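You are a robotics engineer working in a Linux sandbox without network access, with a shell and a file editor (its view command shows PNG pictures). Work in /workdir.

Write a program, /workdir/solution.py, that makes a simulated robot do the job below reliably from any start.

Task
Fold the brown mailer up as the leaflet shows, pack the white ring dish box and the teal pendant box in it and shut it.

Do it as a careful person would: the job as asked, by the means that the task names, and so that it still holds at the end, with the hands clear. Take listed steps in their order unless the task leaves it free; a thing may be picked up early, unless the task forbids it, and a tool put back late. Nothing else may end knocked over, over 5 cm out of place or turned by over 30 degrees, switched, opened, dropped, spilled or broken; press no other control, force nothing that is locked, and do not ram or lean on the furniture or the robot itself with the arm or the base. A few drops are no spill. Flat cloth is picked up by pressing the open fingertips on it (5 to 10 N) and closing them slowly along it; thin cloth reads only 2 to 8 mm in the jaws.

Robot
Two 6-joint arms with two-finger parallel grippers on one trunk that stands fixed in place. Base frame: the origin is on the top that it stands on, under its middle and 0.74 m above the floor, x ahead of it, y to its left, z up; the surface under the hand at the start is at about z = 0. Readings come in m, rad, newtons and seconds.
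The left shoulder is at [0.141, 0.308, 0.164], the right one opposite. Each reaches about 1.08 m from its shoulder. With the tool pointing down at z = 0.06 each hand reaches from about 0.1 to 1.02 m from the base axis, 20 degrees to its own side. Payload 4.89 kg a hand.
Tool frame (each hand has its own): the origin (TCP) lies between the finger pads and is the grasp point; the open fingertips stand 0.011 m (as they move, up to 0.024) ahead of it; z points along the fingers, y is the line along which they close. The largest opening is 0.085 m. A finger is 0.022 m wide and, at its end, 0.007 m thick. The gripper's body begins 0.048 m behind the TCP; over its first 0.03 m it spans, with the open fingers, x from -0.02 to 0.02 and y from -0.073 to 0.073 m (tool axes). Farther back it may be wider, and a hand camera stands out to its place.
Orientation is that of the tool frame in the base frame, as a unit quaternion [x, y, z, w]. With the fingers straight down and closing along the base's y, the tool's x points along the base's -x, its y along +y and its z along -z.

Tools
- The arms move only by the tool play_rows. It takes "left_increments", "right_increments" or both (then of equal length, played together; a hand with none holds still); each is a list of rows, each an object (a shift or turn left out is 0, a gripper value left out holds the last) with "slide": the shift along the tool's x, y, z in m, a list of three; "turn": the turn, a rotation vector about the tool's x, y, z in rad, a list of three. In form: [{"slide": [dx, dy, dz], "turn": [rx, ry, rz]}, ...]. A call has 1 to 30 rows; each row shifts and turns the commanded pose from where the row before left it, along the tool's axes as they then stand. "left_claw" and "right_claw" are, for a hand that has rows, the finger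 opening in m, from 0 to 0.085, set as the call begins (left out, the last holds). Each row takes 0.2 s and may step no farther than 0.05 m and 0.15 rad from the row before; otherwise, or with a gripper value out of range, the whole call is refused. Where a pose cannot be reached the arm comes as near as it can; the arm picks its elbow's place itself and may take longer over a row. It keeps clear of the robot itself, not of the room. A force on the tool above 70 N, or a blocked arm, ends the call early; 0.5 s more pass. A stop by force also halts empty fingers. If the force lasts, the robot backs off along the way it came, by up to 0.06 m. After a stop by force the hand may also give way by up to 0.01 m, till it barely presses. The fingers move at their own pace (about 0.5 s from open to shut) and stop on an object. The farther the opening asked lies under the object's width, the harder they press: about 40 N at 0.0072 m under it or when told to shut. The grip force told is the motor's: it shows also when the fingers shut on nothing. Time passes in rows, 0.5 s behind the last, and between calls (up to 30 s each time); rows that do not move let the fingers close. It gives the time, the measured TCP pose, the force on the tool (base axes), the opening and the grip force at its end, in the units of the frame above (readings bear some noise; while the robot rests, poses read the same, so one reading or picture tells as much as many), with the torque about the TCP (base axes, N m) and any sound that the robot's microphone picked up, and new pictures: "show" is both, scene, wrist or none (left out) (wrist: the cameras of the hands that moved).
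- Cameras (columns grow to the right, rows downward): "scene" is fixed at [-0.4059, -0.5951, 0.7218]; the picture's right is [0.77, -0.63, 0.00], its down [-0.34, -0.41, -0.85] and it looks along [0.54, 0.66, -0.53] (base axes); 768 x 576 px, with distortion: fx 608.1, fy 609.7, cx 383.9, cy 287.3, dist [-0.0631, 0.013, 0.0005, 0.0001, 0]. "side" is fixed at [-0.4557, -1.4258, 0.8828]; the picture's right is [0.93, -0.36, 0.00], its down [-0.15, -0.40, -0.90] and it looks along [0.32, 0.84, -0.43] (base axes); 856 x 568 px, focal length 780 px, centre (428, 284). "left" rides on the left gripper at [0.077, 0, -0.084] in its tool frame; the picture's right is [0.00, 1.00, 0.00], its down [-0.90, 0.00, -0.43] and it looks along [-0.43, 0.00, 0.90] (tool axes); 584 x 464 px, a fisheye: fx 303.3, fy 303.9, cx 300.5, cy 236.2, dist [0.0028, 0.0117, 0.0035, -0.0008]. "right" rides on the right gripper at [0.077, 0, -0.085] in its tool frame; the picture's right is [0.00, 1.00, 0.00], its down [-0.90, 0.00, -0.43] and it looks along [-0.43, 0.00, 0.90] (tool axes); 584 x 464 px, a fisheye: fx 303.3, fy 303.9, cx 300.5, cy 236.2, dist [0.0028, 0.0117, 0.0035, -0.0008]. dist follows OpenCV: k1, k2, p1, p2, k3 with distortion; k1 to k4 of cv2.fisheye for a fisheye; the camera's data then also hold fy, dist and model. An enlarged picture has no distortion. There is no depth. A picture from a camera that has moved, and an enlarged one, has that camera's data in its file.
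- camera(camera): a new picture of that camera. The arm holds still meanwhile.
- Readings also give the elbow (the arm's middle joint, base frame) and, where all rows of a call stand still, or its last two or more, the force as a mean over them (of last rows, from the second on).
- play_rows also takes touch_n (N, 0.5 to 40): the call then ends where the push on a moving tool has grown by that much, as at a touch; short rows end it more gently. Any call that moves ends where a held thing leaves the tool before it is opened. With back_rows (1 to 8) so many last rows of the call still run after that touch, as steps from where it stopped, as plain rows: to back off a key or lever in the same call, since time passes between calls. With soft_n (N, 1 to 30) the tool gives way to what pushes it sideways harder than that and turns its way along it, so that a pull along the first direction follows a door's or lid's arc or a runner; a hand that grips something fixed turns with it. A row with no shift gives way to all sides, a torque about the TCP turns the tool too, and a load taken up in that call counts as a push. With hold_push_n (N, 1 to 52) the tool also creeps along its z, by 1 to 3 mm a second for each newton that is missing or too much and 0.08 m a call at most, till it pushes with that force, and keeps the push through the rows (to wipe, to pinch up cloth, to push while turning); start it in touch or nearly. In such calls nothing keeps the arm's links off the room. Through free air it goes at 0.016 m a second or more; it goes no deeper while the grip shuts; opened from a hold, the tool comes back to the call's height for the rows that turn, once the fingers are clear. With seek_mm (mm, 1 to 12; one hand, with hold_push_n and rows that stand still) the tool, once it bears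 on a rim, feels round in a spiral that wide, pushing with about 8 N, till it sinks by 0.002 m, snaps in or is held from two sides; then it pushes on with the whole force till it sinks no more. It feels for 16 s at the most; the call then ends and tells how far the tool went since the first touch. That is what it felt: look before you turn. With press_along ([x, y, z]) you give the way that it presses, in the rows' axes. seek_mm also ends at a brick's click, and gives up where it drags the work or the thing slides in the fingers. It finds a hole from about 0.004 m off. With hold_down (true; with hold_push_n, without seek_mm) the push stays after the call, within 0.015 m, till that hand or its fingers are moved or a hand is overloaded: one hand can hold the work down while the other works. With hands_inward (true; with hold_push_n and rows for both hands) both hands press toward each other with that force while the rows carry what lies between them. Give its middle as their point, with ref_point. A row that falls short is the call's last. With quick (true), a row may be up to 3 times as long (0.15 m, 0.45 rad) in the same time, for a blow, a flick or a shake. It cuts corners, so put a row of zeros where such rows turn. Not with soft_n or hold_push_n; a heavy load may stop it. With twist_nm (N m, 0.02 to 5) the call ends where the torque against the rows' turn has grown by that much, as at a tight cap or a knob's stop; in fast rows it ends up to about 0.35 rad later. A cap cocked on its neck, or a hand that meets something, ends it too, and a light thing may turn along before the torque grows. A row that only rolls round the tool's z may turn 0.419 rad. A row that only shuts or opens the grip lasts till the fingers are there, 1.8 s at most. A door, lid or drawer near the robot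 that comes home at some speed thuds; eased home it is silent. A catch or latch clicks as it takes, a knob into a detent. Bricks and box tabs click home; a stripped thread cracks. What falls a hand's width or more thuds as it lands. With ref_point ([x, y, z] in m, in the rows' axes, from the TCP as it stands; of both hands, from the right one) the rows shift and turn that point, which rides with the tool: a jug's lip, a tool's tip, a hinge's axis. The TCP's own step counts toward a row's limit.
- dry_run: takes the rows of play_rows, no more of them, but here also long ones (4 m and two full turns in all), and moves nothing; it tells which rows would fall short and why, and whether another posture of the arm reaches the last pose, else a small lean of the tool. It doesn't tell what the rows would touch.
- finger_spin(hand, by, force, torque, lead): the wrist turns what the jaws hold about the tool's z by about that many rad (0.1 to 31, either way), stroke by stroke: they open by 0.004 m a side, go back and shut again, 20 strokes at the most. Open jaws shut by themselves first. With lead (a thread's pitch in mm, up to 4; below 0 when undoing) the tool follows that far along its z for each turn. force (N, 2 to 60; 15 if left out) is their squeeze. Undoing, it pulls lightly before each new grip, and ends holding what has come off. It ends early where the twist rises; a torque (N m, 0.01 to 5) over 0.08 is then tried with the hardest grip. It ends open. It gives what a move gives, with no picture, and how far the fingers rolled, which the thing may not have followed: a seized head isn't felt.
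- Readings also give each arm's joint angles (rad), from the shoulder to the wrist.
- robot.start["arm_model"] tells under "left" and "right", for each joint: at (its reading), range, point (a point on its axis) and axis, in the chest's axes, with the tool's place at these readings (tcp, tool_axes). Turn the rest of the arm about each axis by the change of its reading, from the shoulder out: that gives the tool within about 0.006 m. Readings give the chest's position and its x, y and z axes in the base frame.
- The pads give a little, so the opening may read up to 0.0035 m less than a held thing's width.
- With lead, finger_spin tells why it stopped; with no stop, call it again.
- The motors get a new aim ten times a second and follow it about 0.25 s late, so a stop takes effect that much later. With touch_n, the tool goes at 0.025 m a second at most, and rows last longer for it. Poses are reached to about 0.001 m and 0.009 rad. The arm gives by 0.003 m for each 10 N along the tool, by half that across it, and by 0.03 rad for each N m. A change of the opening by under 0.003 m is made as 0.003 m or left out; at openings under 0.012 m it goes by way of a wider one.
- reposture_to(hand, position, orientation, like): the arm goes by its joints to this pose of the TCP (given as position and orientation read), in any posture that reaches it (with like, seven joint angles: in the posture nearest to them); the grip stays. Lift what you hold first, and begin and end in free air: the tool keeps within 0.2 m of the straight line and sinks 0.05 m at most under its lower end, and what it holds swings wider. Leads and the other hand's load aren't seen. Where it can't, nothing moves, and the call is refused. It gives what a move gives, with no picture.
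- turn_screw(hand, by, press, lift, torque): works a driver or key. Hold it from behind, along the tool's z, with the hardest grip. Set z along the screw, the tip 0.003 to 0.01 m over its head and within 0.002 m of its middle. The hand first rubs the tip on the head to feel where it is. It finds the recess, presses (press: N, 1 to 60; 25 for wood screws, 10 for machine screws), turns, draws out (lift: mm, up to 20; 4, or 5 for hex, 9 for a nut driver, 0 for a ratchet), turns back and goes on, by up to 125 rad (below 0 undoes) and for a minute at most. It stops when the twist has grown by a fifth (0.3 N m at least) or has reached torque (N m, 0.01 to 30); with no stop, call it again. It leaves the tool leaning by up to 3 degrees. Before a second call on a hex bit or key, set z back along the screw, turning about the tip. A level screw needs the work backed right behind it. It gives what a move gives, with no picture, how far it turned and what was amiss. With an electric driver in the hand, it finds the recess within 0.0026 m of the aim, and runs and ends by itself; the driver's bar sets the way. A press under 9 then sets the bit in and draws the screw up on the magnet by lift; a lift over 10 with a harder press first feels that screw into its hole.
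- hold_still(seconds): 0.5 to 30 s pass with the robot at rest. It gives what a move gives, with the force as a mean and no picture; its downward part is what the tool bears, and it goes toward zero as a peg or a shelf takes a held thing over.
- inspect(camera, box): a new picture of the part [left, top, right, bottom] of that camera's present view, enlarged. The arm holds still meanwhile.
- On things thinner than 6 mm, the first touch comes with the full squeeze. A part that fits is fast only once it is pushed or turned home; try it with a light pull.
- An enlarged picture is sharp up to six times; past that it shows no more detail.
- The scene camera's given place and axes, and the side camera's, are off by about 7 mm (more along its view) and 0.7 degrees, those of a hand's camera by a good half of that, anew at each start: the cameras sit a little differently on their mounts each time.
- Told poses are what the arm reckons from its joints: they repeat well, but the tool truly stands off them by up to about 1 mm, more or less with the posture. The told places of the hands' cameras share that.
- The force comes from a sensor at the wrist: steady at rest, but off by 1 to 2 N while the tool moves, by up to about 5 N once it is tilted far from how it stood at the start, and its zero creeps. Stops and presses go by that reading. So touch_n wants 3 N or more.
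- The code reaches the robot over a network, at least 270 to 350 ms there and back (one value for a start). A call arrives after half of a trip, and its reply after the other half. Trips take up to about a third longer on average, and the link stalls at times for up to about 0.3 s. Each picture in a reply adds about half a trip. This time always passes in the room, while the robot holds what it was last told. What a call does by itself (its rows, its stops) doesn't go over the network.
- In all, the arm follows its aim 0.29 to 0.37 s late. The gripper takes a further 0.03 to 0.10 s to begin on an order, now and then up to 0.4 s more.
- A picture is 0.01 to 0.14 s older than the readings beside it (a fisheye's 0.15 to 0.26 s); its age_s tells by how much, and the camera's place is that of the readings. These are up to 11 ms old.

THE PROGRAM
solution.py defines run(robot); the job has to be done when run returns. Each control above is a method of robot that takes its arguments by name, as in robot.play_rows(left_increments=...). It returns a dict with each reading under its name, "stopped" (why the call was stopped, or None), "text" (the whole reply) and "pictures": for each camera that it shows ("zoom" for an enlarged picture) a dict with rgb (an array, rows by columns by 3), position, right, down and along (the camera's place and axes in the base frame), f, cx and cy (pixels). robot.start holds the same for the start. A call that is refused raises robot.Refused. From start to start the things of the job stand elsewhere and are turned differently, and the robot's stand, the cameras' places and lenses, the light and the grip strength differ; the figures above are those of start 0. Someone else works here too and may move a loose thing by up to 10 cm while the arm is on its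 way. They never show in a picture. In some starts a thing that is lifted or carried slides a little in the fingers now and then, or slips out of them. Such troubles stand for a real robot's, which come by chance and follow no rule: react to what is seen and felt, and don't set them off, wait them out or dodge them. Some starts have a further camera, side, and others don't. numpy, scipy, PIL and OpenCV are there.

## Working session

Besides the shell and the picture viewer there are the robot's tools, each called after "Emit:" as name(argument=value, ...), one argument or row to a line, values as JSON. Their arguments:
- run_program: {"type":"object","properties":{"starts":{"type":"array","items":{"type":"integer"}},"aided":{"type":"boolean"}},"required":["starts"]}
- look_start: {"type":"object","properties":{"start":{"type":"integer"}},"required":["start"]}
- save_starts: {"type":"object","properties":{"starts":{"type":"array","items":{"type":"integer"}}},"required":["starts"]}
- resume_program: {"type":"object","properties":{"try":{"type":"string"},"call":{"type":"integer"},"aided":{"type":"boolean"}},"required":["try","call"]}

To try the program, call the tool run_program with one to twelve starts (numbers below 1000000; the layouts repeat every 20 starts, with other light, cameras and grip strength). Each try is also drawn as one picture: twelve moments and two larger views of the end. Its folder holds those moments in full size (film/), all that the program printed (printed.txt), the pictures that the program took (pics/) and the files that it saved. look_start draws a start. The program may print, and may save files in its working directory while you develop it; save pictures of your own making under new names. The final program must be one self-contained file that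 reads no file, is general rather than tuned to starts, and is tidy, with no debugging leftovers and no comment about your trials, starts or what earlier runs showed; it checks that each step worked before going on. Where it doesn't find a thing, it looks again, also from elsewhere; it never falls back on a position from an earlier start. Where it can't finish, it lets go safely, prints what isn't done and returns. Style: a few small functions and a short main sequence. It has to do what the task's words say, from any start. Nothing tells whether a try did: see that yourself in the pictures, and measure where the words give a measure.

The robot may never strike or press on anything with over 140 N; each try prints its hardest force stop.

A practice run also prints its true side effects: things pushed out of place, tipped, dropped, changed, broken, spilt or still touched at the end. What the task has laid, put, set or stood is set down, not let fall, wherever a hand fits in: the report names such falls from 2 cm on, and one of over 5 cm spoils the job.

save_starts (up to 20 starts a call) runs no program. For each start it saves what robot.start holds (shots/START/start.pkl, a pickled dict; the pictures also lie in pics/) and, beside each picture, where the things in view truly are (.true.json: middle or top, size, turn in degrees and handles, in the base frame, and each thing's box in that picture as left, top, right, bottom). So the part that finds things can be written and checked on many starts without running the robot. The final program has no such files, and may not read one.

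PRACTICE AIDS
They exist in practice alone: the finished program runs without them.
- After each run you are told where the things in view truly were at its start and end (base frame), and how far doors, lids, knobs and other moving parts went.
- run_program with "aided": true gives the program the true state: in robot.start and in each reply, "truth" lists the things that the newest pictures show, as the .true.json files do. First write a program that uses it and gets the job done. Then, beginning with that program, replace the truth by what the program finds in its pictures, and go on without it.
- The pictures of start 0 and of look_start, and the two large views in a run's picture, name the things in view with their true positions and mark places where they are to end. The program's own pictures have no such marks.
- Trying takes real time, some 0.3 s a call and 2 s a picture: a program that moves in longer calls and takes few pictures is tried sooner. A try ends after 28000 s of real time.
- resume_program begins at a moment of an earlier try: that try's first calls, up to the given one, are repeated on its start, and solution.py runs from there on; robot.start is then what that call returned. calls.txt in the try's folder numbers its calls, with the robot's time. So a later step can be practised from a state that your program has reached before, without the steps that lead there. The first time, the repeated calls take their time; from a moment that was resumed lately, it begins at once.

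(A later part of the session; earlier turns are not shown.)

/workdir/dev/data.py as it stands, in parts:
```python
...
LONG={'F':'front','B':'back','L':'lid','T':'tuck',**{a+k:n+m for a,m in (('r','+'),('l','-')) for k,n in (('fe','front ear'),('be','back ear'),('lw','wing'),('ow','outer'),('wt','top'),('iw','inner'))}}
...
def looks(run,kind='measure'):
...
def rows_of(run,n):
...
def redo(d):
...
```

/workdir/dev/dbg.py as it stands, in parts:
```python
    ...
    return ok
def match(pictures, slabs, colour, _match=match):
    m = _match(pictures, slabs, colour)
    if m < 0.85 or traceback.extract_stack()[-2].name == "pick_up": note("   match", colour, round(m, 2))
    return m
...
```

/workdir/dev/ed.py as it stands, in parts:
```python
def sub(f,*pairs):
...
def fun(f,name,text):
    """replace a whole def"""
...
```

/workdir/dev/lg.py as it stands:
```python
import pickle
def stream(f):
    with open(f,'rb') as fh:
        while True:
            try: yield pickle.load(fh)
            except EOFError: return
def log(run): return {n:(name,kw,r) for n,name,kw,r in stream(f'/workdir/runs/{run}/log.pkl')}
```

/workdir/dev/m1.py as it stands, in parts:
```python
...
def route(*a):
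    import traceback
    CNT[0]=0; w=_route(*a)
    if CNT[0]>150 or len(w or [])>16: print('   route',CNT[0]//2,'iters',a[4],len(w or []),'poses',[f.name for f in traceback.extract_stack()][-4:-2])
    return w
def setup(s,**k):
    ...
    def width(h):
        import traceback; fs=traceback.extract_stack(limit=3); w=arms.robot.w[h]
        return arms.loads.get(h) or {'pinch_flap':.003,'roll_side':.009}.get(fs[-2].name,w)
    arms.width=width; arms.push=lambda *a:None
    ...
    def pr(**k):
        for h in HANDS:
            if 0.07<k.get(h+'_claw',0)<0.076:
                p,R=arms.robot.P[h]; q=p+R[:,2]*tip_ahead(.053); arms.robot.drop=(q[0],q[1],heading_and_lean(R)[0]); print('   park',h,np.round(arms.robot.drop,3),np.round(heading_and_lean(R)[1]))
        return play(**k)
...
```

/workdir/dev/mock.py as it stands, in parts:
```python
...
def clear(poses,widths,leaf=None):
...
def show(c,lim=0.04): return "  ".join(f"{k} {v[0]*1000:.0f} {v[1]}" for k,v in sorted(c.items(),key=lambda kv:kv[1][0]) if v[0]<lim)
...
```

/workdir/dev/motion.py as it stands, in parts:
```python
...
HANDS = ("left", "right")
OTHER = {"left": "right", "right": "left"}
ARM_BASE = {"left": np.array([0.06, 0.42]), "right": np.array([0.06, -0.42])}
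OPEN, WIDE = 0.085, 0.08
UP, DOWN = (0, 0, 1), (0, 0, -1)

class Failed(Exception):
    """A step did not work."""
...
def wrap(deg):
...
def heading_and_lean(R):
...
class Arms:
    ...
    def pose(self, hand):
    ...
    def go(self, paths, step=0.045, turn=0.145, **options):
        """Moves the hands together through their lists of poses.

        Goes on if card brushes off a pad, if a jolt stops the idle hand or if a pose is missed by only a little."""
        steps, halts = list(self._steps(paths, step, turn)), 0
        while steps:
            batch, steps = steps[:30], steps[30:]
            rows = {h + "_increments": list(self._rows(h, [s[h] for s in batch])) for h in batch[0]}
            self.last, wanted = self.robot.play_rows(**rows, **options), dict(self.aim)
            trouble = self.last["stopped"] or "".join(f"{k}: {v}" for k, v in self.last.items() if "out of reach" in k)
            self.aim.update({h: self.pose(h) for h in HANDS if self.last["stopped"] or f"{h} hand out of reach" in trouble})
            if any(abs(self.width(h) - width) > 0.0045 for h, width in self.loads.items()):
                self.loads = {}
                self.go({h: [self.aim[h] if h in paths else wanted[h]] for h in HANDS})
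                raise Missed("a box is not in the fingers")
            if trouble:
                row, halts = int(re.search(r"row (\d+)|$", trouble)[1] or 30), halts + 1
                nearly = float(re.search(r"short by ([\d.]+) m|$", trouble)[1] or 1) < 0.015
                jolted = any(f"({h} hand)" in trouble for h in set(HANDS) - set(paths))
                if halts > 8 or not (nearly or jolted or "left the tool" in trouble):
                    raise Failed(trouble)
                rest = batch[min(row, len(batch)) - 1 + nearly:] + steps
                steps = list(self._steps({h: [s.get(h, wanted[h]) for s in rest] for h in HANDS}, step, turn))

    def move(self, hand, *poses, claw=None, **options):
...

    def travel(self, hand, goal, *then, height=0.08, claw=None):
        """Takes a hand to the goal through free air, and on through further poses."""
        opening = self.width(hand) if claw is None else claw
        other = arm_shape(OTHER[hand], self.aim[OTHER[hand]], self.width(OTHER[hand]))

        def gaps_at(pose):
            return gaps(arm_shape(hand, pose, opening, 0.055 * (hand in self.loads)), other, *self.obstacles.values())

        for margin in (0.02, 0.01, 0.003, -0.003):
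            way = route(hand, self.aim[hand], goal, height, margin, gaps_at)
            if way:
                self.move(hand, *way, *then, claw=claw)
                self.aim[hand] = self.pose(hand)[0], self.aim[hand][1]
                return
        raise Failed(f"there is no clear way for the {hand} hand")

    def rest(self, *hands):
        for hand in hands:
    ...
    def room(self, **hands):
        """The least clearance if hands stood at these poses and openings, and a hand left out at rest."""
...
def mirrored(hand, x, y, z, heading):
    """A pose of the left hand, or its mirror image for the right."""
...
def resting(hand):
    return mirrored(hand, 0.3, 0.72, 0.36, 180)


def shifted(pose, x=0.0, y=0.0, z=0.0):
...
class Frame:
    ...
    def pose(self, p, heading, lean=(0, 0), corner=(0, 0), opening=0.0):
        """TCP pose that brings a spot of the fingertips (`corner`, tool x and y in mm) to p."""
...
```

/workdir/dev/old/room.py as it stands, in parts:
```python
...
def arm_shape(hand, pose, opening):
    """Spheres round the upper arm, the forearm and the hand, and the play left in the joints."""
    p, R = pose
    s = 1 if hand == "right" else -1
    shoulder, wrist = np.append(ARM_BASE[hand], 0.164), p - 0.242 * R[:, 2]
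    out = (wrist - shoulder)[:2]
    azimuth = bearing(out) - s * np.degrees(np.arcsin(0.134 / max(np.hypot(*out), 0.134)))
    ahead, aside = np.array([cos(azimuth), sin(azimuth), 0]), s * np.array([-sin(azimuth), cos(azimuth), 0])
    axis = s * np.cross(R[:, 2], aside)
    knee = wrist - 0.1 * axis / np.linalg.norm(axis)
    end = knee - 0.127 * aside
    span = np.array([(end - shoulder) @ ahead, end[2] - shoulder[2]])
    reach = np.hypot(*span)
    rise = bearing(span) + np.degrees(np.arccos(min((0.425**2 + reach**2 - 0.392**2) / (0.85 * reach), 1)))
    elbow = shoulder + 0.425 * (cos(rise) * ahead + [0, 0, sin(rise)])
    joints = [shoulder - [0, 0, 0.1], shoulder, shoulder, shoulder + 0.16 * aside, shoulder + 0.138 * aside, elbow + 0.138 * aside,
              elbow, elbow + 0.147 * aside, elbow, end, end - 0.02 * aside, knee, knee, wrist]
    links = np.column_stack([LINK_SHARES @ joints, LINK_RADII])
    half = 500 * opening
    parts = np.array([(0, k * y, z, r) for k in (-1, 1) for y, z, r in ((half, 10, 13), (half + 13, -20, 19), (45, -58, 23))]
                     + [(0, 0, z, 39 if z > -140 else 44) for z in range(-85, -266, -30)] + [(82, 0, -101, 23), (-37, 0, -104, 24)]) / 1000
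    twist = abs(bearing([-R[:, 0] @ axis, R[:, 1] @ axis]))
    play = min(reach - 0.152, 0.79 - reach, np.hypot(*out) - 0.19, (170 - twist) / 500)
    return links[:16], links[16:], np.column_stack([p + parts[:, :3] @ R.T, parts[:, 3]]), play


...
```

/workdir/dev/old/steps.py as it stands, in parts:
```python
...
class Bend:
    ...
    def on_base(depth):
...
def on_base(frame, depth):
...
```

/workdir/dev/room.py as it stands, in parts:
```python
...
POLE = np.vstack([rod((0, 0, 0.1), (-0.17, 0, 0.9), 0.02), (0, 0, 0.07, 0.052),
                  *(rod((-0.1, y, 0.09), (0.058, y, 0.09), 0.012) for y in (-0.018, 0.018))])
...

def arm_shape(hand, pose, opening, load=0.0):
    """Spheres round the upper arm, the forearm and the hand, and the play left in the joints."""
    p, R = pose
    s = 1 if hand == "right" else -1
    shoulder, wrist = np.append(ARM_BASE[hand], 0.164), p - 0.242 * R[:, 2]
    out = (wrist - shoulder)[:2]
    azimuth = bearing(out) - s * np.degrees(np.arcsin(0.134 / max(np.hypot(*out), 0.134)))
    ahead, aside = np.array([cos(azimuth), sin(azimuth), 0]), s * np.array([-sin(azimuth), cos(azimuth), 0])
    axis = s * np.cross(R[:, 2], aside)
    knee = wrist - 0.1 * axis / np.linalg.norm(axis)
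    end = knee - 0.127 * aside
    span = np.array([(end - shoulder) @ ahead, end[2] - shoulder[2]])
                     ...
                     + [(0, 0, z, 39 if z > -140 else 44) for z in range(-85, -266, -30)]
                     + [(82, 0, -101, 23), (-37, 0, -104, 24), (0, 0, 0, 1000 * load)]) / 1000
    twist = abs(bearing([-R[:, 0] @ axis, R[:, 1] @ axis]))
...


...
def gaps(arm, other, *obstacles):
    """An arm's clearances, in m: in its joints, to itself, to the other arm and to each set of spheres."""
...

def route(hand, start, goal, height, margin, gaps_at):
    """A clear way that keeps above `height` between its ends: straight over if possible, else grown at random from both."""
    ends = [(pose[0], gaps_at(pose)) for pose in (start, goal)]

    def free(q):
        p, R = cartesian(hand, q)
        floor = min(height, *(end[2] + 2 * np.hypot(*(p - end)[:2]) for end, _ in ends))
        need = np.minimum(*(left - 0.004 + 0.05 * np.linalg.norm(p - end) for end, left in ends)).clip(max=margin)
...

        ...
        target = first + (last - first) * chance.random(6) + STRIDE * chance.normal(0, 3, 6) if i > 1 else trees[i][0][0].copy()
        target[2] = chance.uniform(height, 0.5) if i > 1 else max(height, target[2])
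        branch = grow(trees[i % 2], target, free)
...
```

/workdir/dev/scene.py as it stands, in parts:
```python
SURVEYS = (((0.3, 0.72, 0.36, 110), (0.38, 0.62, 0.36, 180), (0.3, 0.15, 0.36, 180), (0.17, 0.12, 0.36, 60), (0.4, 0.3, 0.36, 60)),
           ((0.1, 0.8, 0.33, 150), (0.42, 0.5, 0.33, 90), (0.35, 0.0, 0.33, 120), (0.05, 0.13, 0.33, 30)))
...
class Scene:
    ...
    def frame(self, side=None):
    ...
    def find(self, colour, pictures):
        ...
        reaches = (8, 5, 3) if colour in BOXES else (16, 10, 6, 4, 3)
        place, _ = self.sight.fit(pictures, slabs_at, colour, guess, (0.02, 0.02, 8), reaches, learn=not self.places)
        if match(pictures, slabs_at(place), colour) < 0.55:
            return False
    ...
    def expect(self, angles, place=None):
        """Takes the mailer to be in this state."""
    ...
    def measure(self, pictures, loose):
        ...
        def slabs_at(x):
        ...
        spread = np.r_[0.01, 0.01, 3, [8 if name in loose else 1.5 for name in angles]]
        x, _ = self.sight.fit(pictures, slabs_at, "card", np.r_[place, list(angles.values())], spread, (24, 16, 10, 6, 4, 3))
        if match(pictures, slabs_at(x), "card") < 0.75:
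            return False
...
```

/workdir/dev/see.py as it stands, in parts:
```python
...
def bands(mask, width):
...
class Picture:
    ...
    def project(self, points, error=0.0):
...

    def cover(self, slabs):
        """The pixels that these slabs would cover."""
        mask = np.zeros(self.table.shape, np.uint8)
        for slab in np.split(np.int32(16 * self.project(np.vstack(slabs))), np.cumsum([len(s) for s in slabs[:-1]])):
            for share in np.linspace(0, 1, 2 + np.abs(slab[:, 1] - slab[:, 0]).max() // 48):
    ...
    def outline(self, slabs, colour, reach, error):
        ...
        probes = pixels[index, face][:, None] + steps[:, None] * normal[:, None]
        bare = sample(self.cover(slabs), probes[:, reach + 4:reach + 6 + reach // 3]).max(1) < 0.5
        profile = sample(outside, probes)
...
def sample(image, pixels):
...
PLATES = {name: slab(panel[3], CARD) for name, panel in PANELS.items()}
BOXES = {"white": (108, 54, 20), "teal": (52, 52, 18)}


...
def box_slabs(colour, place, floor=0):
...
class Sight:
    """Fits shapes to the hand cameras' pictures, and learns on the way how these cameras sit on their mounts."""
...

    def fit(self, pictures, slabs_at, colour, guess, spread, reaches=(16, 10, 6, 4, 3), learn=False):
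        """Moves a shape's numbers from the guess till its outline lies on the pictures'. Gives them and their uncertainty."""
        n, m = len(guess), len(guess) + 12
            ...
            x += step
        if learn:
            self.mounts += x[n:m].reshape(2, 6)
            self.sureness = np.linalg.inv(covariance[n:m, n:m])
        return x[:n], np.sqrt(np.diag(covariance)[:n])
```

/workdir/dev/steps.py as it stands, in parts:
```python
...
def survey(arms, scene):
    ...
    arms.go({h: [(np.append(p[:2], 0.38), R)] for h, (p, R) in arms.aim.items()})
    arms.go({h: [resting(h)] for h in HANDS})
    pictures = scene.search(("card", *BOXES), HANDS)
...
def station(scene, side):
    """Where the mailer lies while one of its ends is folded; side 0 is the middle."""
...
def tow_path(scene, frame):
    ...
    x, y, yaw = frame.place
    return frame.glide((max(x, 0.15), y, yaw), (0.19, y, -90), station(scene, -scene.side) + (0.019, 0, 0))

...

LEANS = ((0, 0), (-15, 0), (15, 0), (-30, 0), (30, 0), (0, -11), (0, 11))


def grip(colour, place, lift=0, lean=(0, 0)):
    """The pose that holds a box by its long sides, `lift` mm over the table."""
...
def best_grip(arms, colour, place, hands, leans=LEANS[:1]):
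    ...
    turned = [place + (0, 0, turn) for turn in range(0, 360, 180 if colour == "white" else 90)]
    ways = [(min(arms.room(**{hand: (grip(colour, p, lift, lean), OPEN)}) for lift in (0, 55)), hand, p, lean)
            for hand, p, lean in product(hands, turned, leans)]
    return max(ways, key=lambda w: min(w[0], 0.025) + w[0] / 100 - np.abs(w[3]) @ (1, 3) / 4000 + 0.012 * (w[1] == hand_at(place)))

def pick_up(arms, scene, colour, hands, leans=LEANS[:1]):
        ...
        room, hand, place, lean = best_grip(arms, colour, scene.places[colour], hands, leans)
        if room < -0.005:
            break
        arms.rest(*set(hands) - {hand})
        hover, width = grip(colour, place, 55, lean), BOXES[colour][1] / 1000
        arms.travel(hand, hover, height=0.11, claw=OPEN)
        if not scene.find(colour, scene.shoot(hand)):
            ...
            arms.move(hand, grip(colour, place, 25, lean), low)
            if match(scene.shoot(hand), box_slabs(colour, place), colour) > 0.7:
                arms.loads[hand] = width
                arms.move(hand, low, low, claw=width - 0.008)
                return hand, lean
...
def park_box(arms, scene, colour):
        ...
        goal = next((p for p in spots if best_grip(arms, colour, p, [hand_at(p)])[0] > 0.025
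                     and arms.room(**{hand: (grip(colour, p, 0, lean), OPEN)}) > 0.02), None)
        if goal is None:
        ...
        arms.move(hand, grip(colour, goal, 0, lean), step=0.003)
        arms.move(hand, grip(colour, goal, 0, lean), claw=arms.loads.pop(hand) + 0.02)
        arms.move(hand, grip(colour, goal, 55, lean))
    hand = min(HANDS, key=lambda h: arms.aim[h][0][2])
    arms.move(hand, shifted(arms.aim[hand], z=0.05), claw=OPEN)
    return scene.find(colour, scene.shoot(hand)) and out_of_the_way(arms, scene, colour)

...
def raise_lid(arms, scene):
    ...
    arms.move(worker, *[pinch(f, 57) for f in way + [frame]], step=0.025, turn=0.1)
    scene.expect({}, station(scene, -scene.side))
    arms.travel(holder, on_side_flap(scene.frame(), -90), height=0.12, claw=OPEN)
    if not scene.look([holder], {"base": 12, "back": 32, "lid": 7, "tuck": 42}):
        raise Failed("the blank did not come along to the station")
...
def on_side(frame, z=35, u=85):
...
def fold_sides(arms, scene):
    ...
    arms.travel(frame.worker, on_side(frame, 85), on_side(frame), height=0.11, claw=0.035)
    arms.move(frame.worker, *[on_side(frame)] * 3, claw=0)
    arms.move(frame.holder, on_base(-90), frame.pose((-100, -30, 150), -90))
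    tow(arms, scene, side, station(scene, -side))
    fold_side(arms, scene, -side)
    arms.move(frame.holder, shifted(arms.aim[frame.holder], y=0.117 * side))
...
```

View /workdir/tmp/a.png

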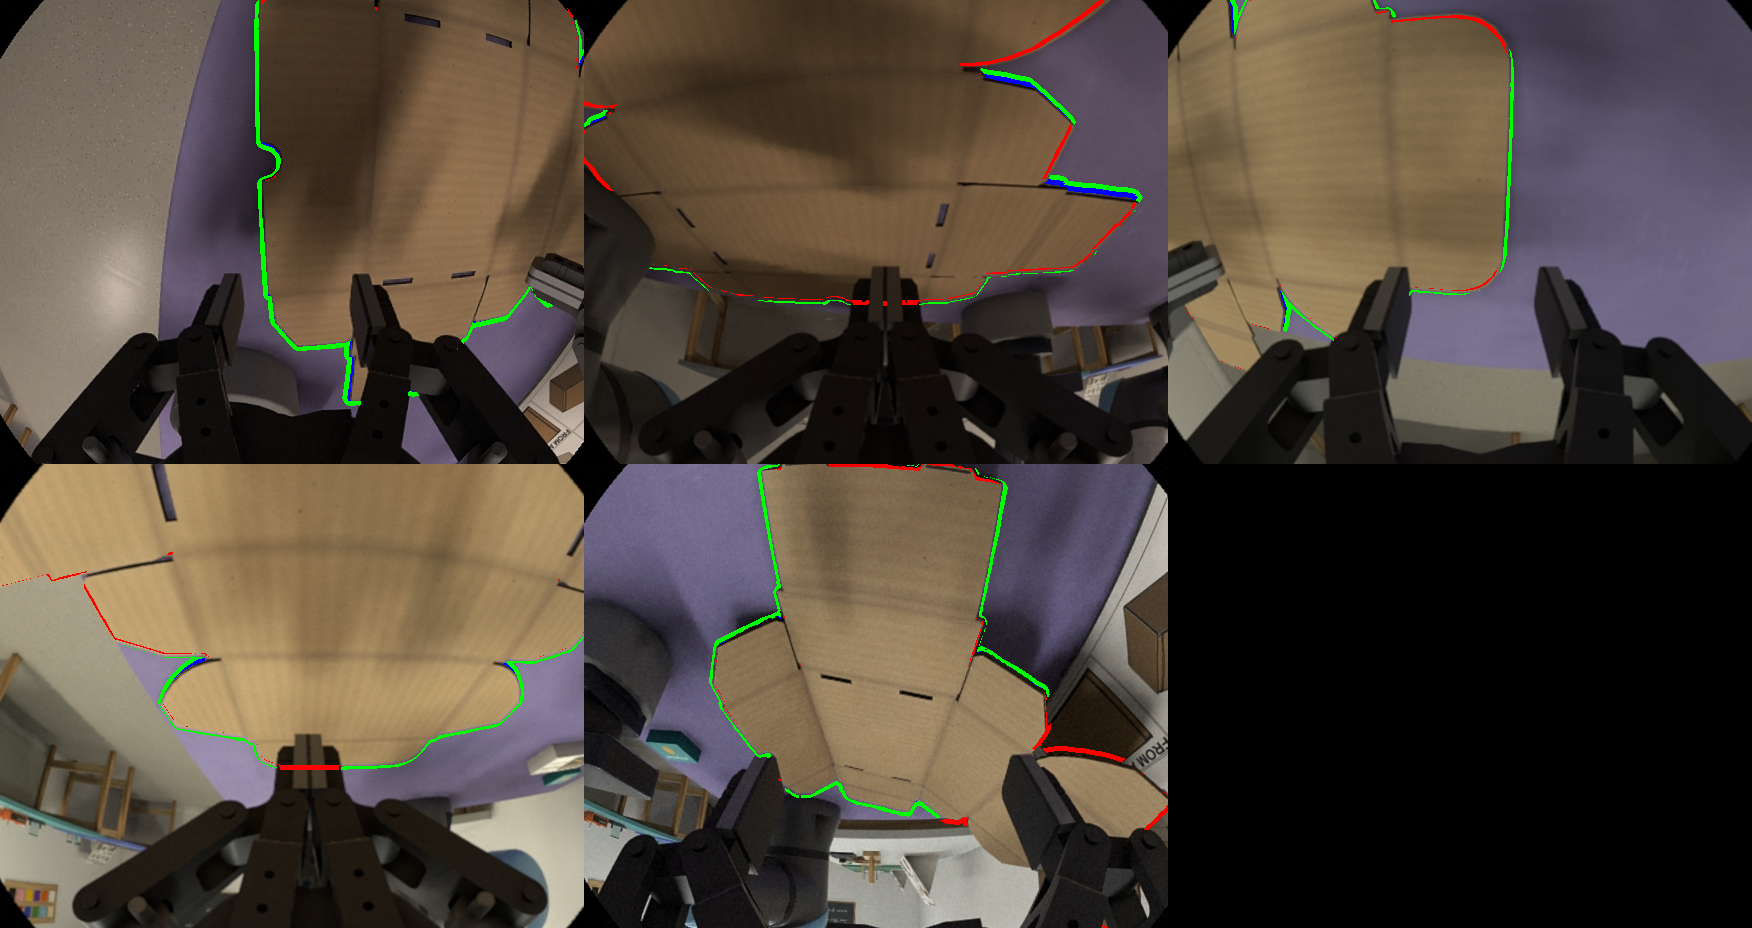

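```bash
cd /workdir/dev && cat > q1.py <<'E'
from ed import *
sub('see','def cover(self, slabs):','def cover(self, slabs, error=0.0):','np.int32(16 * self.project(np.vstack(slabs)))','np.int32(16 * self.project(np.vstack(slabs), error))',
'sample(self.cover(slabs), probes','sample(self.cover(slabs, error), probes',
'Gives them and their uncertainty."""','Gives them and how well it matches."""',
'''        if learn:
            self.mounts += x[n:m].reshape(2, 6)
            self.sureness = np.linalg.inv(covariance[n:m, n:m])
        return x[:n], np.sqrt(np.diag(covariance)[:n])''','''        score = match(pictures, slabs_at(x[:n]), colour, errors=x[n:m].reshape(2, 6))
        if learn and score > 0.85:
            self.mounts += x[n:m].reshape(2, 6)
            self.sureness = np.linalg.inv(covariance[n:m, n:m])
        return x[:n], score''','guess, spread, reaches=(16, 10, 6, 4, 3), learn=False)','guess, spread, reaches, learn)')
fun('see','match','''
def match(pictures, slabs, colour, width=5, errors=(0.0, 0.0)):
    """How well the slabs' outline parts this colour from the ground: near 1 if wholly, about 0.5 or less if not at all."""
    right, wrong = np.zeros(2), np.full(2, 50.0)
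    for picture in pictures:
        inner, outer = bands(picture.cover(slabs, errors[HANDS.index(picture.hand)]), width)
        own, ground = picture.shows[colour], picture.ground(colour)
        right += (inner & own).sum(), (outer & ground).sum()
        wrong += (inner & ground).sum(), 0.6 * (outer & own).sum()
    return min(right / (right + wrong))
''')
sub('scene','place, _ = self.sight.fit','place, score = self.sight.fit','if match(pictures, slabs_at(place), colour) < 0.55:','if score < 0.6:',
'x, _ = self.sight.fit(pictures, slabs_at, "card", np.r_[place, list(angles.values())], spread, (24, 16, 10, 6, 4, 3))',
'x, score = self.sight.fit(pictures, slabs_at, "card", np.r_[place, list(angles.values())], spread, (24, 16, 10, 6, 4, 3), LEARN(angles))',
'if match(pictures, slabs_at(x), "card") < 0.75:','if score < 0.72:')
sub('steps','box_slabs(colour, place), colour) > 0.7:','box_slabs(colour, place), colour, 14) > 0.75:')
sub('dbg','''def match(pictures, slabs, colour, _match=match):
    m = _match(pictures, slabs, colour)''','''def match(pictures, slabs, colour, *a, _match=match, **k):
    m = _match(pictures, slabs, colour, *a, **k)''')
E
python3 q1.py; cat > t4.py <<'E'
"""Sequential replay of a run's looks; mounts carried along."""
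from data import *
import m1
mode=sys.argv[1]; m1.LEARN=lambda a:{'none':False,'flat':'back' not in a,'all':True}[mode]
A=[]
for run in sys.argv[2:]:
    S=None; E=[]; sco=[]; bad=[]
    for d in looks(run):
        S=S or d['sight']; d['sight']=S
        if len(d['shots'])>2: continue
        f0=Sight.fit
        def fit(*a):
            r=f0(S,*a); sco.append(r[1]); return r
        S.fit=fit
        P,sc,ok=redo(d); T=d['T']
        if 'M' in T:
            e=(sc.places['card']-np.array(T['M'])[[0,1,3]])*(1000,1000,1); e[2]=wrap(e[2]); E.append(e)
            bad+=[f"{d['n']}{k}:{sc.angles[n]:.0f}/{T[k]:.0f}" for k,n in LONG.items() if k in T and n in d['loose'] and abs(sc.angles[n]-T[k])>5]
    E=np.array(E); A+=list(E); print(mode,run[-2:],len(E),'mean',E.mean(0).round(1),'max',abs(E).max(0).round(1),np.sort(sco)[:2].round(2),*bad)
print(mode,np.sqrt(np.mean(np.array(A)**2,0)))
E
R="045_start40 045_start47 045_start55 045_start56"; export OMP_NUM_THREADS=1; (python3 t4.py none $R 045_start42 045_start52 045_start53 > /tmp/a.txt 2>&1 & (python3 t4.py flat $R;python3 t4.py all $R) > /tmp/b.txt 2>&1; wait); cat /tmp/a.txt /tmp/b.txt
```

```text
none 40 29 mean [-0.6  0.3 -0. ] max [1.9 1.9 0.5] [0.84 0.84]
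none 47 28 mean [ 0.3 -0.3 -0.1] max [1.4 1.3 0.5] [0.9  0.91]
none 55 31 mean [-0.5 -1.8  0.2] max [1.9 2.9 0.7] [0.89 0.9 ] 113B:79/85 113L:8/1
none 56 28 mean [-1.   0.5 -0. ] max [2.2 2.3 0.8] [0.92 0.93]
none 42 5 mean [ 0.6 -3.3 -0.7] max [0.9 3.4 0.7] [0.91 0.91]
none 52 4 mean [ 1.8  0.2 -0.2] max [2.9 0.8 0.3] [0.78 0.9 ]
none 53 7 mean [-0.3  2.  -0.1] max [1.2 2.6 0.1] [0.88 0.89]
none [0.952 1.448 0.338]
flat 40 29 mean [-1. -0.  0.] max [1.9 1.4 0.6] [0.84 0.85]
flat 47 28 mean [ 0.2 -0.4 -0.1] max [1.5 1.6 0.5] [0.9  0.91]
flat 55 31 mean [-0.9 -1.7  0.2] max [2.6 2.5 0.6] [0.81 0.89] 113B:80/85 113L:7/1
flat 56 28 mean [-1.1  0.1  0. ] max [2.4 1.7 0.8] [0.92 0.92]
flat [1.072 1.125 0.322]
all 40 29 mean [-1. -0.  0.] max [2.  1.4 0.6] [0.84 0.85]
all 47 28 mean [ 0.1 -0.4 -0.1] max [1.4 1.8 0.5] [0.9  0.92]
all 55 31 mean [-0.9 -1.7  0.2] max [2.6 2.5 0.7] [0.85 0.9 ] 113B:80/85 113L:7/1
all 56 28 mean [-1.1  0.1  0. ] max [2.4 1.7 0.8] [0.92 0.92]
all [1.059 1.116 0.319]
```

```bash
cd /workdir; for s in 40 47 55 56; do grep -E "raise_lid:9(78|8[3-9])" runs/045_start$s/notes.txt | grep -o " M=[^ ]*" | tr -d '\n'; echo; done; grep -B6 -A4 "^#163" runs/045_start55/notes.txt | cut -c1-170; grep -B9 -A2 "HOLDS teal False" runs/045_start55/notes.txt | cut -c1-190
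```

```text
 M=(0.196,-0.117,0.015,-90.0,14) M=(0.199,-0.118,0.015,-90.0,9) M=(0.201,-0.118,0.019,-90.0,0) M=(0.201,-0.12,0.008,-90.0,0) M=(0.201,-0.118,0.019,-90.0,0) M=(0.201,-0.12,0.003,-90.0,1)
 M=(0.185,0.012,0.015,-90.0,15) M=(0.207,0.117,0.015,-90.0,15) M=(0.207,0.117,0.017,-90.0,9) M=(0.21,0.116,0.021,-90.0,0) M=(0.21,0.119,0.009,-90.0,0) M=(0.21,0.116,0.021,-90.0,0) M=(0.21,0.119,0.003,-90.0,1)
 M=(0.207,0.119,0.015,-90.0,15) M=(0.208,0.119,0.017,-90.0,10) M=(0.209,0.118,0.023,-90.0,0) M=(0.208,0.121,0.011,-90.0,0) M=(0.208,0.118,0.023,-90.0,0) M=(0.208,0.122,0.003,-90.0,1) M=(0.209,0.122,0.003,-90.0,1)
 M=(0.207,-0.119,0.015,-90.0,14) M=(0.208,-0.119,0.016,-90.0,9) M=(0.211,-0.118,0.02,-90.0,0) M=(0.211,-0.121,0.01,-90.0,1) M=(0.211,-0.118,0.02,-90.0,0) M=(0.211,-0.121,0.003,-90.0,1)
#157 roll_side:1140 t=427.2 l[-2,-2,37]w0.0 R[-4,0,4]w9.5 
#158 roll_side:1141 t=429.0 l[-1,-1,37]w0.0 R[-1,0,0]w30.4 
#159 roll_side:1142 t=432.4 l[-1,-1,37]w0.0 R[0,0,-1]w0.0 B=87.8 riw=90.1 rwt=89.2
#160 roll_side:1143 t=434.4 l[-1,-1,37]w0.0 R[0,0,0]w0.0 L=-0.7
   LOOK roll_side:1143 True [ 0.  -2.9  0.2] L:4/-1 riw:90/90 lbe:0/-7
#162 fold_sides:1174 t=437.6 l[-1,-1,37]w0.0 R[0,0,1]w35.0 
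#163 fold_sides:1175 t=438.8 l[0,1,3]w0.0 R[0,0,0]w9.5 M=(0.211,0.118,0.002,-91.0,0) stopped:stopped in row 3 (left hand): the force on the tool passed its limit at 70 N 
#164 fold_sides:1175 t=440.1 L[-1,0,37]w0.0 R[1,2,2]w9.5 
#165 fold_sides:1176 t=442.1 L[1,0,0]w0.0 r[0,1,3]w9.5 T=15.3
#166 tow:1160 t=445.7 l[1,0,-1]w0.0 R[0,7,18]w9.5 M=(0.217,-0.112,0.003,-90.0,1)
#167 fold_side:1148 t=448.0 L[0,1,-1]w0.0 r[0,7,17]w9.5 M=(0.217,-0.113,0.003,-90.0,1)
   match teal 0.87
#258 pick_up:772 t=662.8 l[-3,3,35]w85.5 R[-1,0,0]w52.1 M=(0.222,-0.001,0.002,-89.0,0) teal=(0.295,-0.611,0.009,-174.0,0)
#259 pack_box:1250 t=664.0 l[-3,4,36]w85.5 R[0,0,-1]w52.1 teal=(0.295,-0.611,0.039,-174.0,0)
#260 pack_box:1251 t=667.8 l[0,3,4]w85.5 R[-1,0,0]w44.1 teal=(0.384,-0.514,0.009,98.0,180) stopped:stopped in row 11 (right hand): the held thing left the tool; the commanded pose is now the
#261 pack_box:1251 t=669.0 L[-4,3,38]w85.5 R[-1,-1,0]w44.1 
#262 pack_box:1256 t=670.4 l[-4,3,38]w85.5 R[-1,0,0]w57.4 
#263 pack_box:1259 t=674.6 l[-3,2,36]w85.5 R[0,0,0]w0.0 
   LOOK pack_box:1259 True [-0.1 -2.4  0.2] L:-1/-1
#265 cam white=(0.22,-0.002,0.013,91.0,0)
   HOLDS teal False (0.384, -0.514, 0.009, 98.0, 180)
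#266 release:1207 t=678.1 L[0,1,0]w85.1 r[0,0,0]w0.0 
#267 pack_box:1264 t=683.0 L[0,1,0]w85.1 r[0,0,0]w0.0 
```

```bash
cd /workdir/dev && cat > q3.py <<'E'
from data import *
for run in ('045_start55','044_start38'):
    L=log(run)
    for n,(name,kw,r) in L.items():
        if 'left the tool' in (r.get('stopped') or '') and any(.040<r[h+'_grip_width']<.0475 for h in HANDS):
            h=[h for h in HANDS if h+'_increments' in kw][0]; rows,W,end=rows_of(run,n)
            print(run,n,r['stopped'][:20],end[h][0],[int(1000*x[h][0][2]) for x in rows],rows[0][h][0])
L=log('045_start54'); arms,sc=setup(14)
for n in (27,30,31):
    rows,W,end=rows_of('045_start54',n); r=L[n][2]
    print(n,[v[:90] for k,v in r.items() if 'reach' in k]); o=arm_shape('right',end['right'],OPEN)
    for x in rows[-2:]+[end]:
        print('  ',x['left'][0],[np.round(a) for a in heading_and_lean(x['left'][1])],np.round(1000*gaps(arm_shape('left',x['left'],OPEN),o,POLE)),show(clear(x,W),.05))
print(r['right_joint angles'],r['left_joint angles'])
E
OMP_NUM_THREADS=1 python3 q3.py
```

```text
045_start55 260 stopped in row 11 (r [ 0.383 -0.421  0.226] [57, 72, 88, 104, 120, 136, 151, 167, 183, 199, 215, 230, 246, 239, 231, 223, 216, 208, 201, 193, 186, 178, 170, 163, 155, 148, 140, 132, 125, 117, 110] [ 0.294 -0.611  0.057]
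044_start38 282 stopped in row 13 (r [ 0.28  -0.245  0.06 ] [59, 59, 59, 59, 59, 59, 59, 59, 59, 59, 59, 59, 59, 59, 59, 59, 59, 59, 59, 59, 59, 58, 58, 58, 58, 58, 83, 108, 108, 108, 107] [ 0.352 -0.339  0.059]
044_start38 296 stopped in row 1 (ri [ 0.295 -0.265  0.059] [29, 59] [ 0.295 -0.265  0.03 ]
27 ['row 7 (row 7: the arm would meet the other arm; short by 0.007 m and 0.0 rad)']
   [ 0.08  -0.265  0.096] [np.float64(178.0), array([-15.,   0.])] [180. 359. 429. 117. -10.  94.] arms 14 coupler/shoulder
   [ 0.08  -0.265  0.083] [np.float64(178.0), array([-15.,   0.])] [180. 357. 431. 130.  -7.  88.] arms 17 coupler/shoulder
   [ 0.086 -0.261  0.099] [np.float64(178.0), array([-15.,   0.])] [182. 358. 430. 115.  -8.  98.] arms 17 coupler/shoulder
30 ["row 2 (row 2: the arm would meet the robot's body; short by 0.023 m and 0.0 rad)"]
   [ 0.077 -0.263  0.054] [np.float64(178.0), array([-15.,   1.])] [180. 351. 443. 160.  -3.  79.] arms 22 follower/base
   [ 0.077 -0.263  0.029] [np.float64(178.0), array([-15.,   1.])] [180. 348. 446. 185.  -3.  67.] arms 22 follower/base
   [ 0.076 -0.262  0.051] [np.float64(177.0), array([-15.,   1.])] [181. 352. 443. 162.  -3.  78.] arms 23 coupler/base
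31 ['row 4 (row 4: the arm would meet the other arm; short by 0.039 m and 0.0 rad)']
   [ 0.076 -0.262  0.218] [np.float64(177.0), array([-15.,   1.])] [156. 372. 403.  -1. -23. 114.] arms 0 cyl/elbow
   [ 0.076 -0.262  0.26 ] [np.float64(177.0), array([-15.,   1.])] [136. 375. 392. -39. -59. 117.] arms -36 cyl/elbow
   [ 0.077 -0.263  0.096] [np.float64(177.0), array([-15.,   1.])] [181. 358. 435. 118.  -5.  97.] arms 18 coupler/shoulder
[-1.253, -0.311, 0.0, 1.794, 1.482, 1.569, -1.25] [1.442, 0.569, 0.0, 1.527, 2.145, 1.833, 1.389]
```

```bash
cd /workdir/dev && cat > q3.py <<'E'
from data import *
arms,sc=setup(14); p=sc.places['white']
for rest in ((0.3,.72),(0.16,.78)):
  for op in (OPEN,.072):
    print(rest,op,[[round(1000*min(arms.room(left=(grip('white',p+(0,0,t),lift,lean),op),right=(mirrored('right',*rest,.36,180),0)) for lift in (0,55))) for lean in LEANS] for t in (0,180)])
print([[round(1000*min(arms.room(right=(grip('white',p+(0,0,t),lift,lean),.072)) for lift in (0,55))) for lean in LEANS+((40,0),(-40,0))] for t in (0,180)])
E
OMP_NUM_THREADS=1 python3 q3.py
```

```text
(0.3, 0.72) 0.085 [[-23, -4, -68, -3, -48, -34, -1], [-23, -68, -4, -48, -3, -1, -34]]
(0.3, 0.72) 0.072 [[-23, -4, -68, 4, -48, -34, 1], [-23, -68, -4, -48, 4, 1, -34]]
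(0.16, 0.78) 0.085 [[-2, -3, -15, -3, -15, -10, 6], [-2, -15, -3, -15, -3, 6, -10]]
(0.16, 0.78) 0.072 [[1, 0, -15, 4, -15, -10, 13], [1, -15, 0, -15, 4, 13, -10]]
[[-44, -69, -45, -76, -26, -101, -21, -12, -61], [-75, -83, -69, -69, -76, -21, -101, -61, -48]]
```

```bash
cd /workdir/dev && cat > q1.py <<'E'
from ed import *
sub('scene','LEARN(angles))','"back" not in angles)')
sub('motion','mirrored(hand, 0.3, 0.72, 0.36, 180)','mirrored(hand, 0.14, 0.78, 0.36, 180)','OPEN, WIDE = 0.085, 0.08','OPEN = 0.085')
fun('motion','travel','''
    def travel(self, hand, goal, *then, height=0.08, claw=None):
        """Takes a hand to the goal through free air, and on through further poses. A box is carried as low as may be."""
        opening = self.width(hand) if claw is None else claw
        other = arm_shape(OTHER[hand], self.aim[OTHER[hand]], self.width(OTHER[hand]))

        def gaps_at(pose):
            return gaps(arm_shape(hand, pose, opening, self.loads.get(hand)), other, *self.obstacles.values())

        for ceiling, margin in product((height, 0.12, 0.5) if hand in self.loads else (0.5,), (0.02, 0.01, 0.003, -0.003)):
            way = route(hand, self.aim[hand], goal, (height, ceiling), margin, gaps_at)
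            if way:
                self.move(hand, *way, *then, claw=claw)
                self.aim[hand] = self.pose(hand)[0], self.aim[hand][1]
                return
        raise Failed(f"there is no clear way for the {hand} hand")
''')
sub('motion','if any(abs(self.width(h) - width) > 0.0045 for h, width in self.loads.items()):','if any(abs(1000 * self.width(h) - BOXES[colour][1]) > 4.5 for h, colour in self.loads.items()):')
sub('see','BOXES = {"white": (108, 54, 20), "teal": (52, 52, 18)}\n','')
sub('motion','UP, DOWN =','BOXES = {"white": (108, 54, 20), "teal": (52, 52, 18)}\nUP, DOWN =')
sub('room','opening, load=0.0):','opening, load=None):','the forearm and the hand, and','the forearm and the hand with its load, and',
'''[(82, 0, -101, 23), (-37, 0, -104, 24), (0, 0, 0, 1000 * load)]) / 1000''','''[(82, 0, -101, 23), (-37, 0, -104, 24)]
                     + [(k * (BOXES[load][0] / 2 - 22), 0, 22, 32) for k in (-1, 1) if load]) / 1000''',
'def route(hand, start, goal, height, margin, gaps_at):','def route(hand, start, goal, heights, margin, gaps_at):','keeps above `height` between','keeps within these heights between',
'floor = min(height, ','floor = min(heights[0], ','chance.uniform(height, 0.5) if i > 1 else max(height, target[2])','chance.uniform(*heights) if i > 1 else max(heights[0], target[2])')
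sub('steps','arms.go({h: [resting(h)] for h in HANDS})','arms.go({h: [mirrored(h, *SURVEYS[0][0])] for h in HANDS})',
'(0, -11), (0, 11))\n','(0, -11), (0, 11))\nAJAR = 0.072\n','lift, lean), OPEN)}) for lift','lift, lean), AJAR)}) for lift','@ (1, 3) / 4000','@ (1, 2) / 4000','if room < -0.005:','if room < 0:',
'arms.travel(hand, hover, height=0.11, claw=OPEN)','arms.travel(hand, hover, height=0.11, claw=AJAR)',
'hover, width = grip(colour, place, 55, lean), BOXES[colour][1] / 1000','hover = grip(colour, place, 55, lean)',
'arms.loads[hand] = width','arms.loads[hand] = colour','claw=width - 0.008','claw=BOXES[colour][1] / 1000 - 0.008',
'''        arms.move(hand, grip(colour, goal, 0, lean), claw=arms.loads.pop(hand) + 0.02)
        arms.move(hand, grip(colour, goal, 55, lean))
    hand = min(HANDS, key=lambda h: arms.aim[h][0][2])
    arms.move(hand, shifted(arms.aim[hand], z=0.05), claw=OPEN)
''','''    hand, arms.loads = min(HANDS, key=lambda h: arms.aim[h][0][2]), {}
    arms.move(hand, arms.aim[hand], claw=AJAR)
    arms.move(hand, shifted(arms.aim[hand], z=0.06))
''','(grip(colour, p, 0, lean), OPEN)}) > 0.02)','(grip(colour, p, 30, lean), OPEN)}) > 0.02)',
'''    arms.move(frame.worker, *[on_side(frame)] * 3, claw=0)
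    arms.move(frame.holder, on_base(-90), frame.pose((-100, -30, 150), -90))
''','''    arms.move(frame.holder, on_base(-90), frame.pose((-100, -30, 150), -90))
    arms.move(frame.worker, *[on_side(frame)] * 3, claw=0)
''','station(scene, -scene.side) + (0.019, 0, 0))','station(scene, -scene.side) + (0.02, 0, 0))',
'    scene.expect({}, station(scene, -scene.side))\n','    scene.expect({}, frame.place - (0.026, 0, 0))\n','{"base": 12, "back": 32, "lid": 7, "tuck": 42}','{"base": 14, "back": 29, "lid": 3, "tuck": 46}')
sub('m1',"return arms.loads.get(h) or","return h in arms.loads and BOXES[arms.loads[h]][1]/1000 or","if 0.07<k.get(h+'_claw',0)<0.076:","if 0.07<k.get(h+'_claw',0)<0.076 and .043<arms.robot.w[h]<.047:",
"    if CNT[0]>150 or len(w or [])>16: print('   route',CNT[0]//2,'iters',a[4],","    if CNT[0]>150 or len(w or [])>16: print('   route',CNT[0]//2,'iters',a[3],a[4],")
E
python3 q1.py; export OMP_NUM_THREADS=1; (python3 -u m1.py 15 14 0 1 3 4 5 > /tmp/a.txt 2>&1 &  python3 -u m1.py 6 7 8 10 12 13 17 > /tmp/b.txt 2>&1; wait); cat /tmp/a.txt /tmp/b.txt | grep -v "fold_ear"
```

```text
15
   t 537 calls 175 cpu 36
14
   park left [  -0.032   -0.16  -180.   ] [  0. -11.]
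   park right [  0.376  -0.328 -90.   ] [-0. -0.]
   t 629 calls 210 cpu 68
0
   park right [  0.436  -0.244 -90.   ] [-0. -0.]
   park right [  0.34   -0.364 -90.   ] [-0. 15.]
  t=147 rest:153>travel:146 | l leaf 7 pad@24/30
   t 576 calls 197 cpu 51
1
   park right [  0.376  -0.328 -90.   ] [0. 0.]
   park right [ -0.044  -0.16  -90.   ] [-0. 15.]
  t=218 fold_back_wall:346>travel:146 | r leaf 6 pad@9/9
   t 614 calls 208 cpu 50
3
   park right [ -0.032  -0.16  -90.   ] [-0. 15.]
   park right [  0.484  -0.16  -90.   ] [-0.  0.]
   t 570 calls 194 cpu 35
4
   park right [ -0.032  -0.16  -90.   ] [ 0. -0.]
   park right [  0.364  -0.352 -90.   ] [-0. 30.]
   t 606 calls 206 cpu 53
5
   park right [  0.376  -0.328 -90.   ] [-0. -0.]
   park right [  0.472  -0.232 -90.   ] [-0. 30.]
  t=55 drag_blank:247>pinch_flap:222 | l elbow 6 @4/4
  t=58 pinch_flap:225>lift_edge:201 | l elbow 6 @1/7
  t=61 pinch_flap:225>lift_edge:205 | l elbow 6 @1/13
  t=63 pinch_flap:225>lift_edge:207 | l elbow 6 @1/3
  t=64 drag_blank:247>pinch_flap:228 | l elbow 6 @1/2
  t=67 drag_blank:247>pinch_flap:229 | l elbow 6 @1/9
  t=68 drag_blank:247>pinch_flap:230 | l elbow 6 @1/3
   t 606 calls 207 cpu 45
6
   park right [  0.484  -0.16  -90.   ] [-0. -0.]
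   park right [ -0.044  -0.16  -90.   ] [-0. -0.]
   t 576 calls 194 cpu 37
7
   park left [-0.032  0.152 90.   ] [-11.   0.]
   park left [-0.14   0.224 90.   ] [ -0. -15.]
   t 581 calls 197 cpu 42
8
   park left [-0.008  0.152 90.   ] [-0. -0.]
   park left [-0.128  0.152 90.   ] [-0.  0.]
   t 572 calls 196 cpu 40
10
   park left [ -0.008   0.152 180.   ] [30. -0.]
   park left [-0.14   0.224 90.   ] [  0. -30.]
   t 578 calls 196 cpu 39
12
   park right [  0.448  -0.244 -90.   ] [-0. -0.]
   park right [ -0.044  -0.16  -90.   ] [-0. 15.]
   t 573 calls 194 cpu 52
13
   park right [  -0.092    0.188 -180.   ] [-0. -0.]
   park left [-0.188  0.284 90.   ] [-0. -0.]
   t 596 calls 198 cpu 46
17
   park left [-0.032  0.152 90.   ] [-0. -0.]
   park left [-0.14   0.224 90.   ] [ -0. -15.]
   t 572 calls 196 cpu 40
```

```bash
cd /workdir && ./mk && wc -l solution.py dev/{motion,card,room,see,scene,steps}.py && cat mk
```

```text
  1452 solution.py
   200 dev/motion.py
    56 dev/card.py
   115 dev/room.py
   213 dev/see.py
   110 dev/scene.py
   638 dev/steps.py
  2784 total
#!/usr/bin/env python3
"""mk [-r try stage] [-o] [-u stage] [-f] [extra files] -> solution.py   (-o truth overrides looks, -f final: no harness)"""
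import sys, pickle, os, py_compile, base64
os.chdir('/workdir')
a = sys.argv[1:]
def opt(k, n):
    if k not in a: return None
    i = a.index(k); v = a[i + 1:i + 1 + n]; del a[i:i + 1 + n]; return v or True
r, o, u, f = opt('-r', 2), opt('-o', 0), opt('-u', 1), opt('-f', 0)
src = "".join(open(f'dev/{n}.py').read() for n in ['motion', 'card', 'room', 'see', 'scene', 'steps'] + a)
if not f:
    res = None
    if r:
        raw = open(f'runs/{r[0]}/stage_{r[1]}.pkl', 'rb').read()
        res = dict(stage=r[1], n=pickle.loads(raw)['n'], state=base64.b64encode(raw).decode()); print('resume at call', res['n'])
    src += f"\nRESUME, OVERRIDE, UNTIL = {res!r}, {bool(o)}, {u and u[0]!r}\n" + open('dev/dbg.py').read()
open('solution.py', 'w').write(src)
py_compile.compile('solution.py', doraise=True)
```

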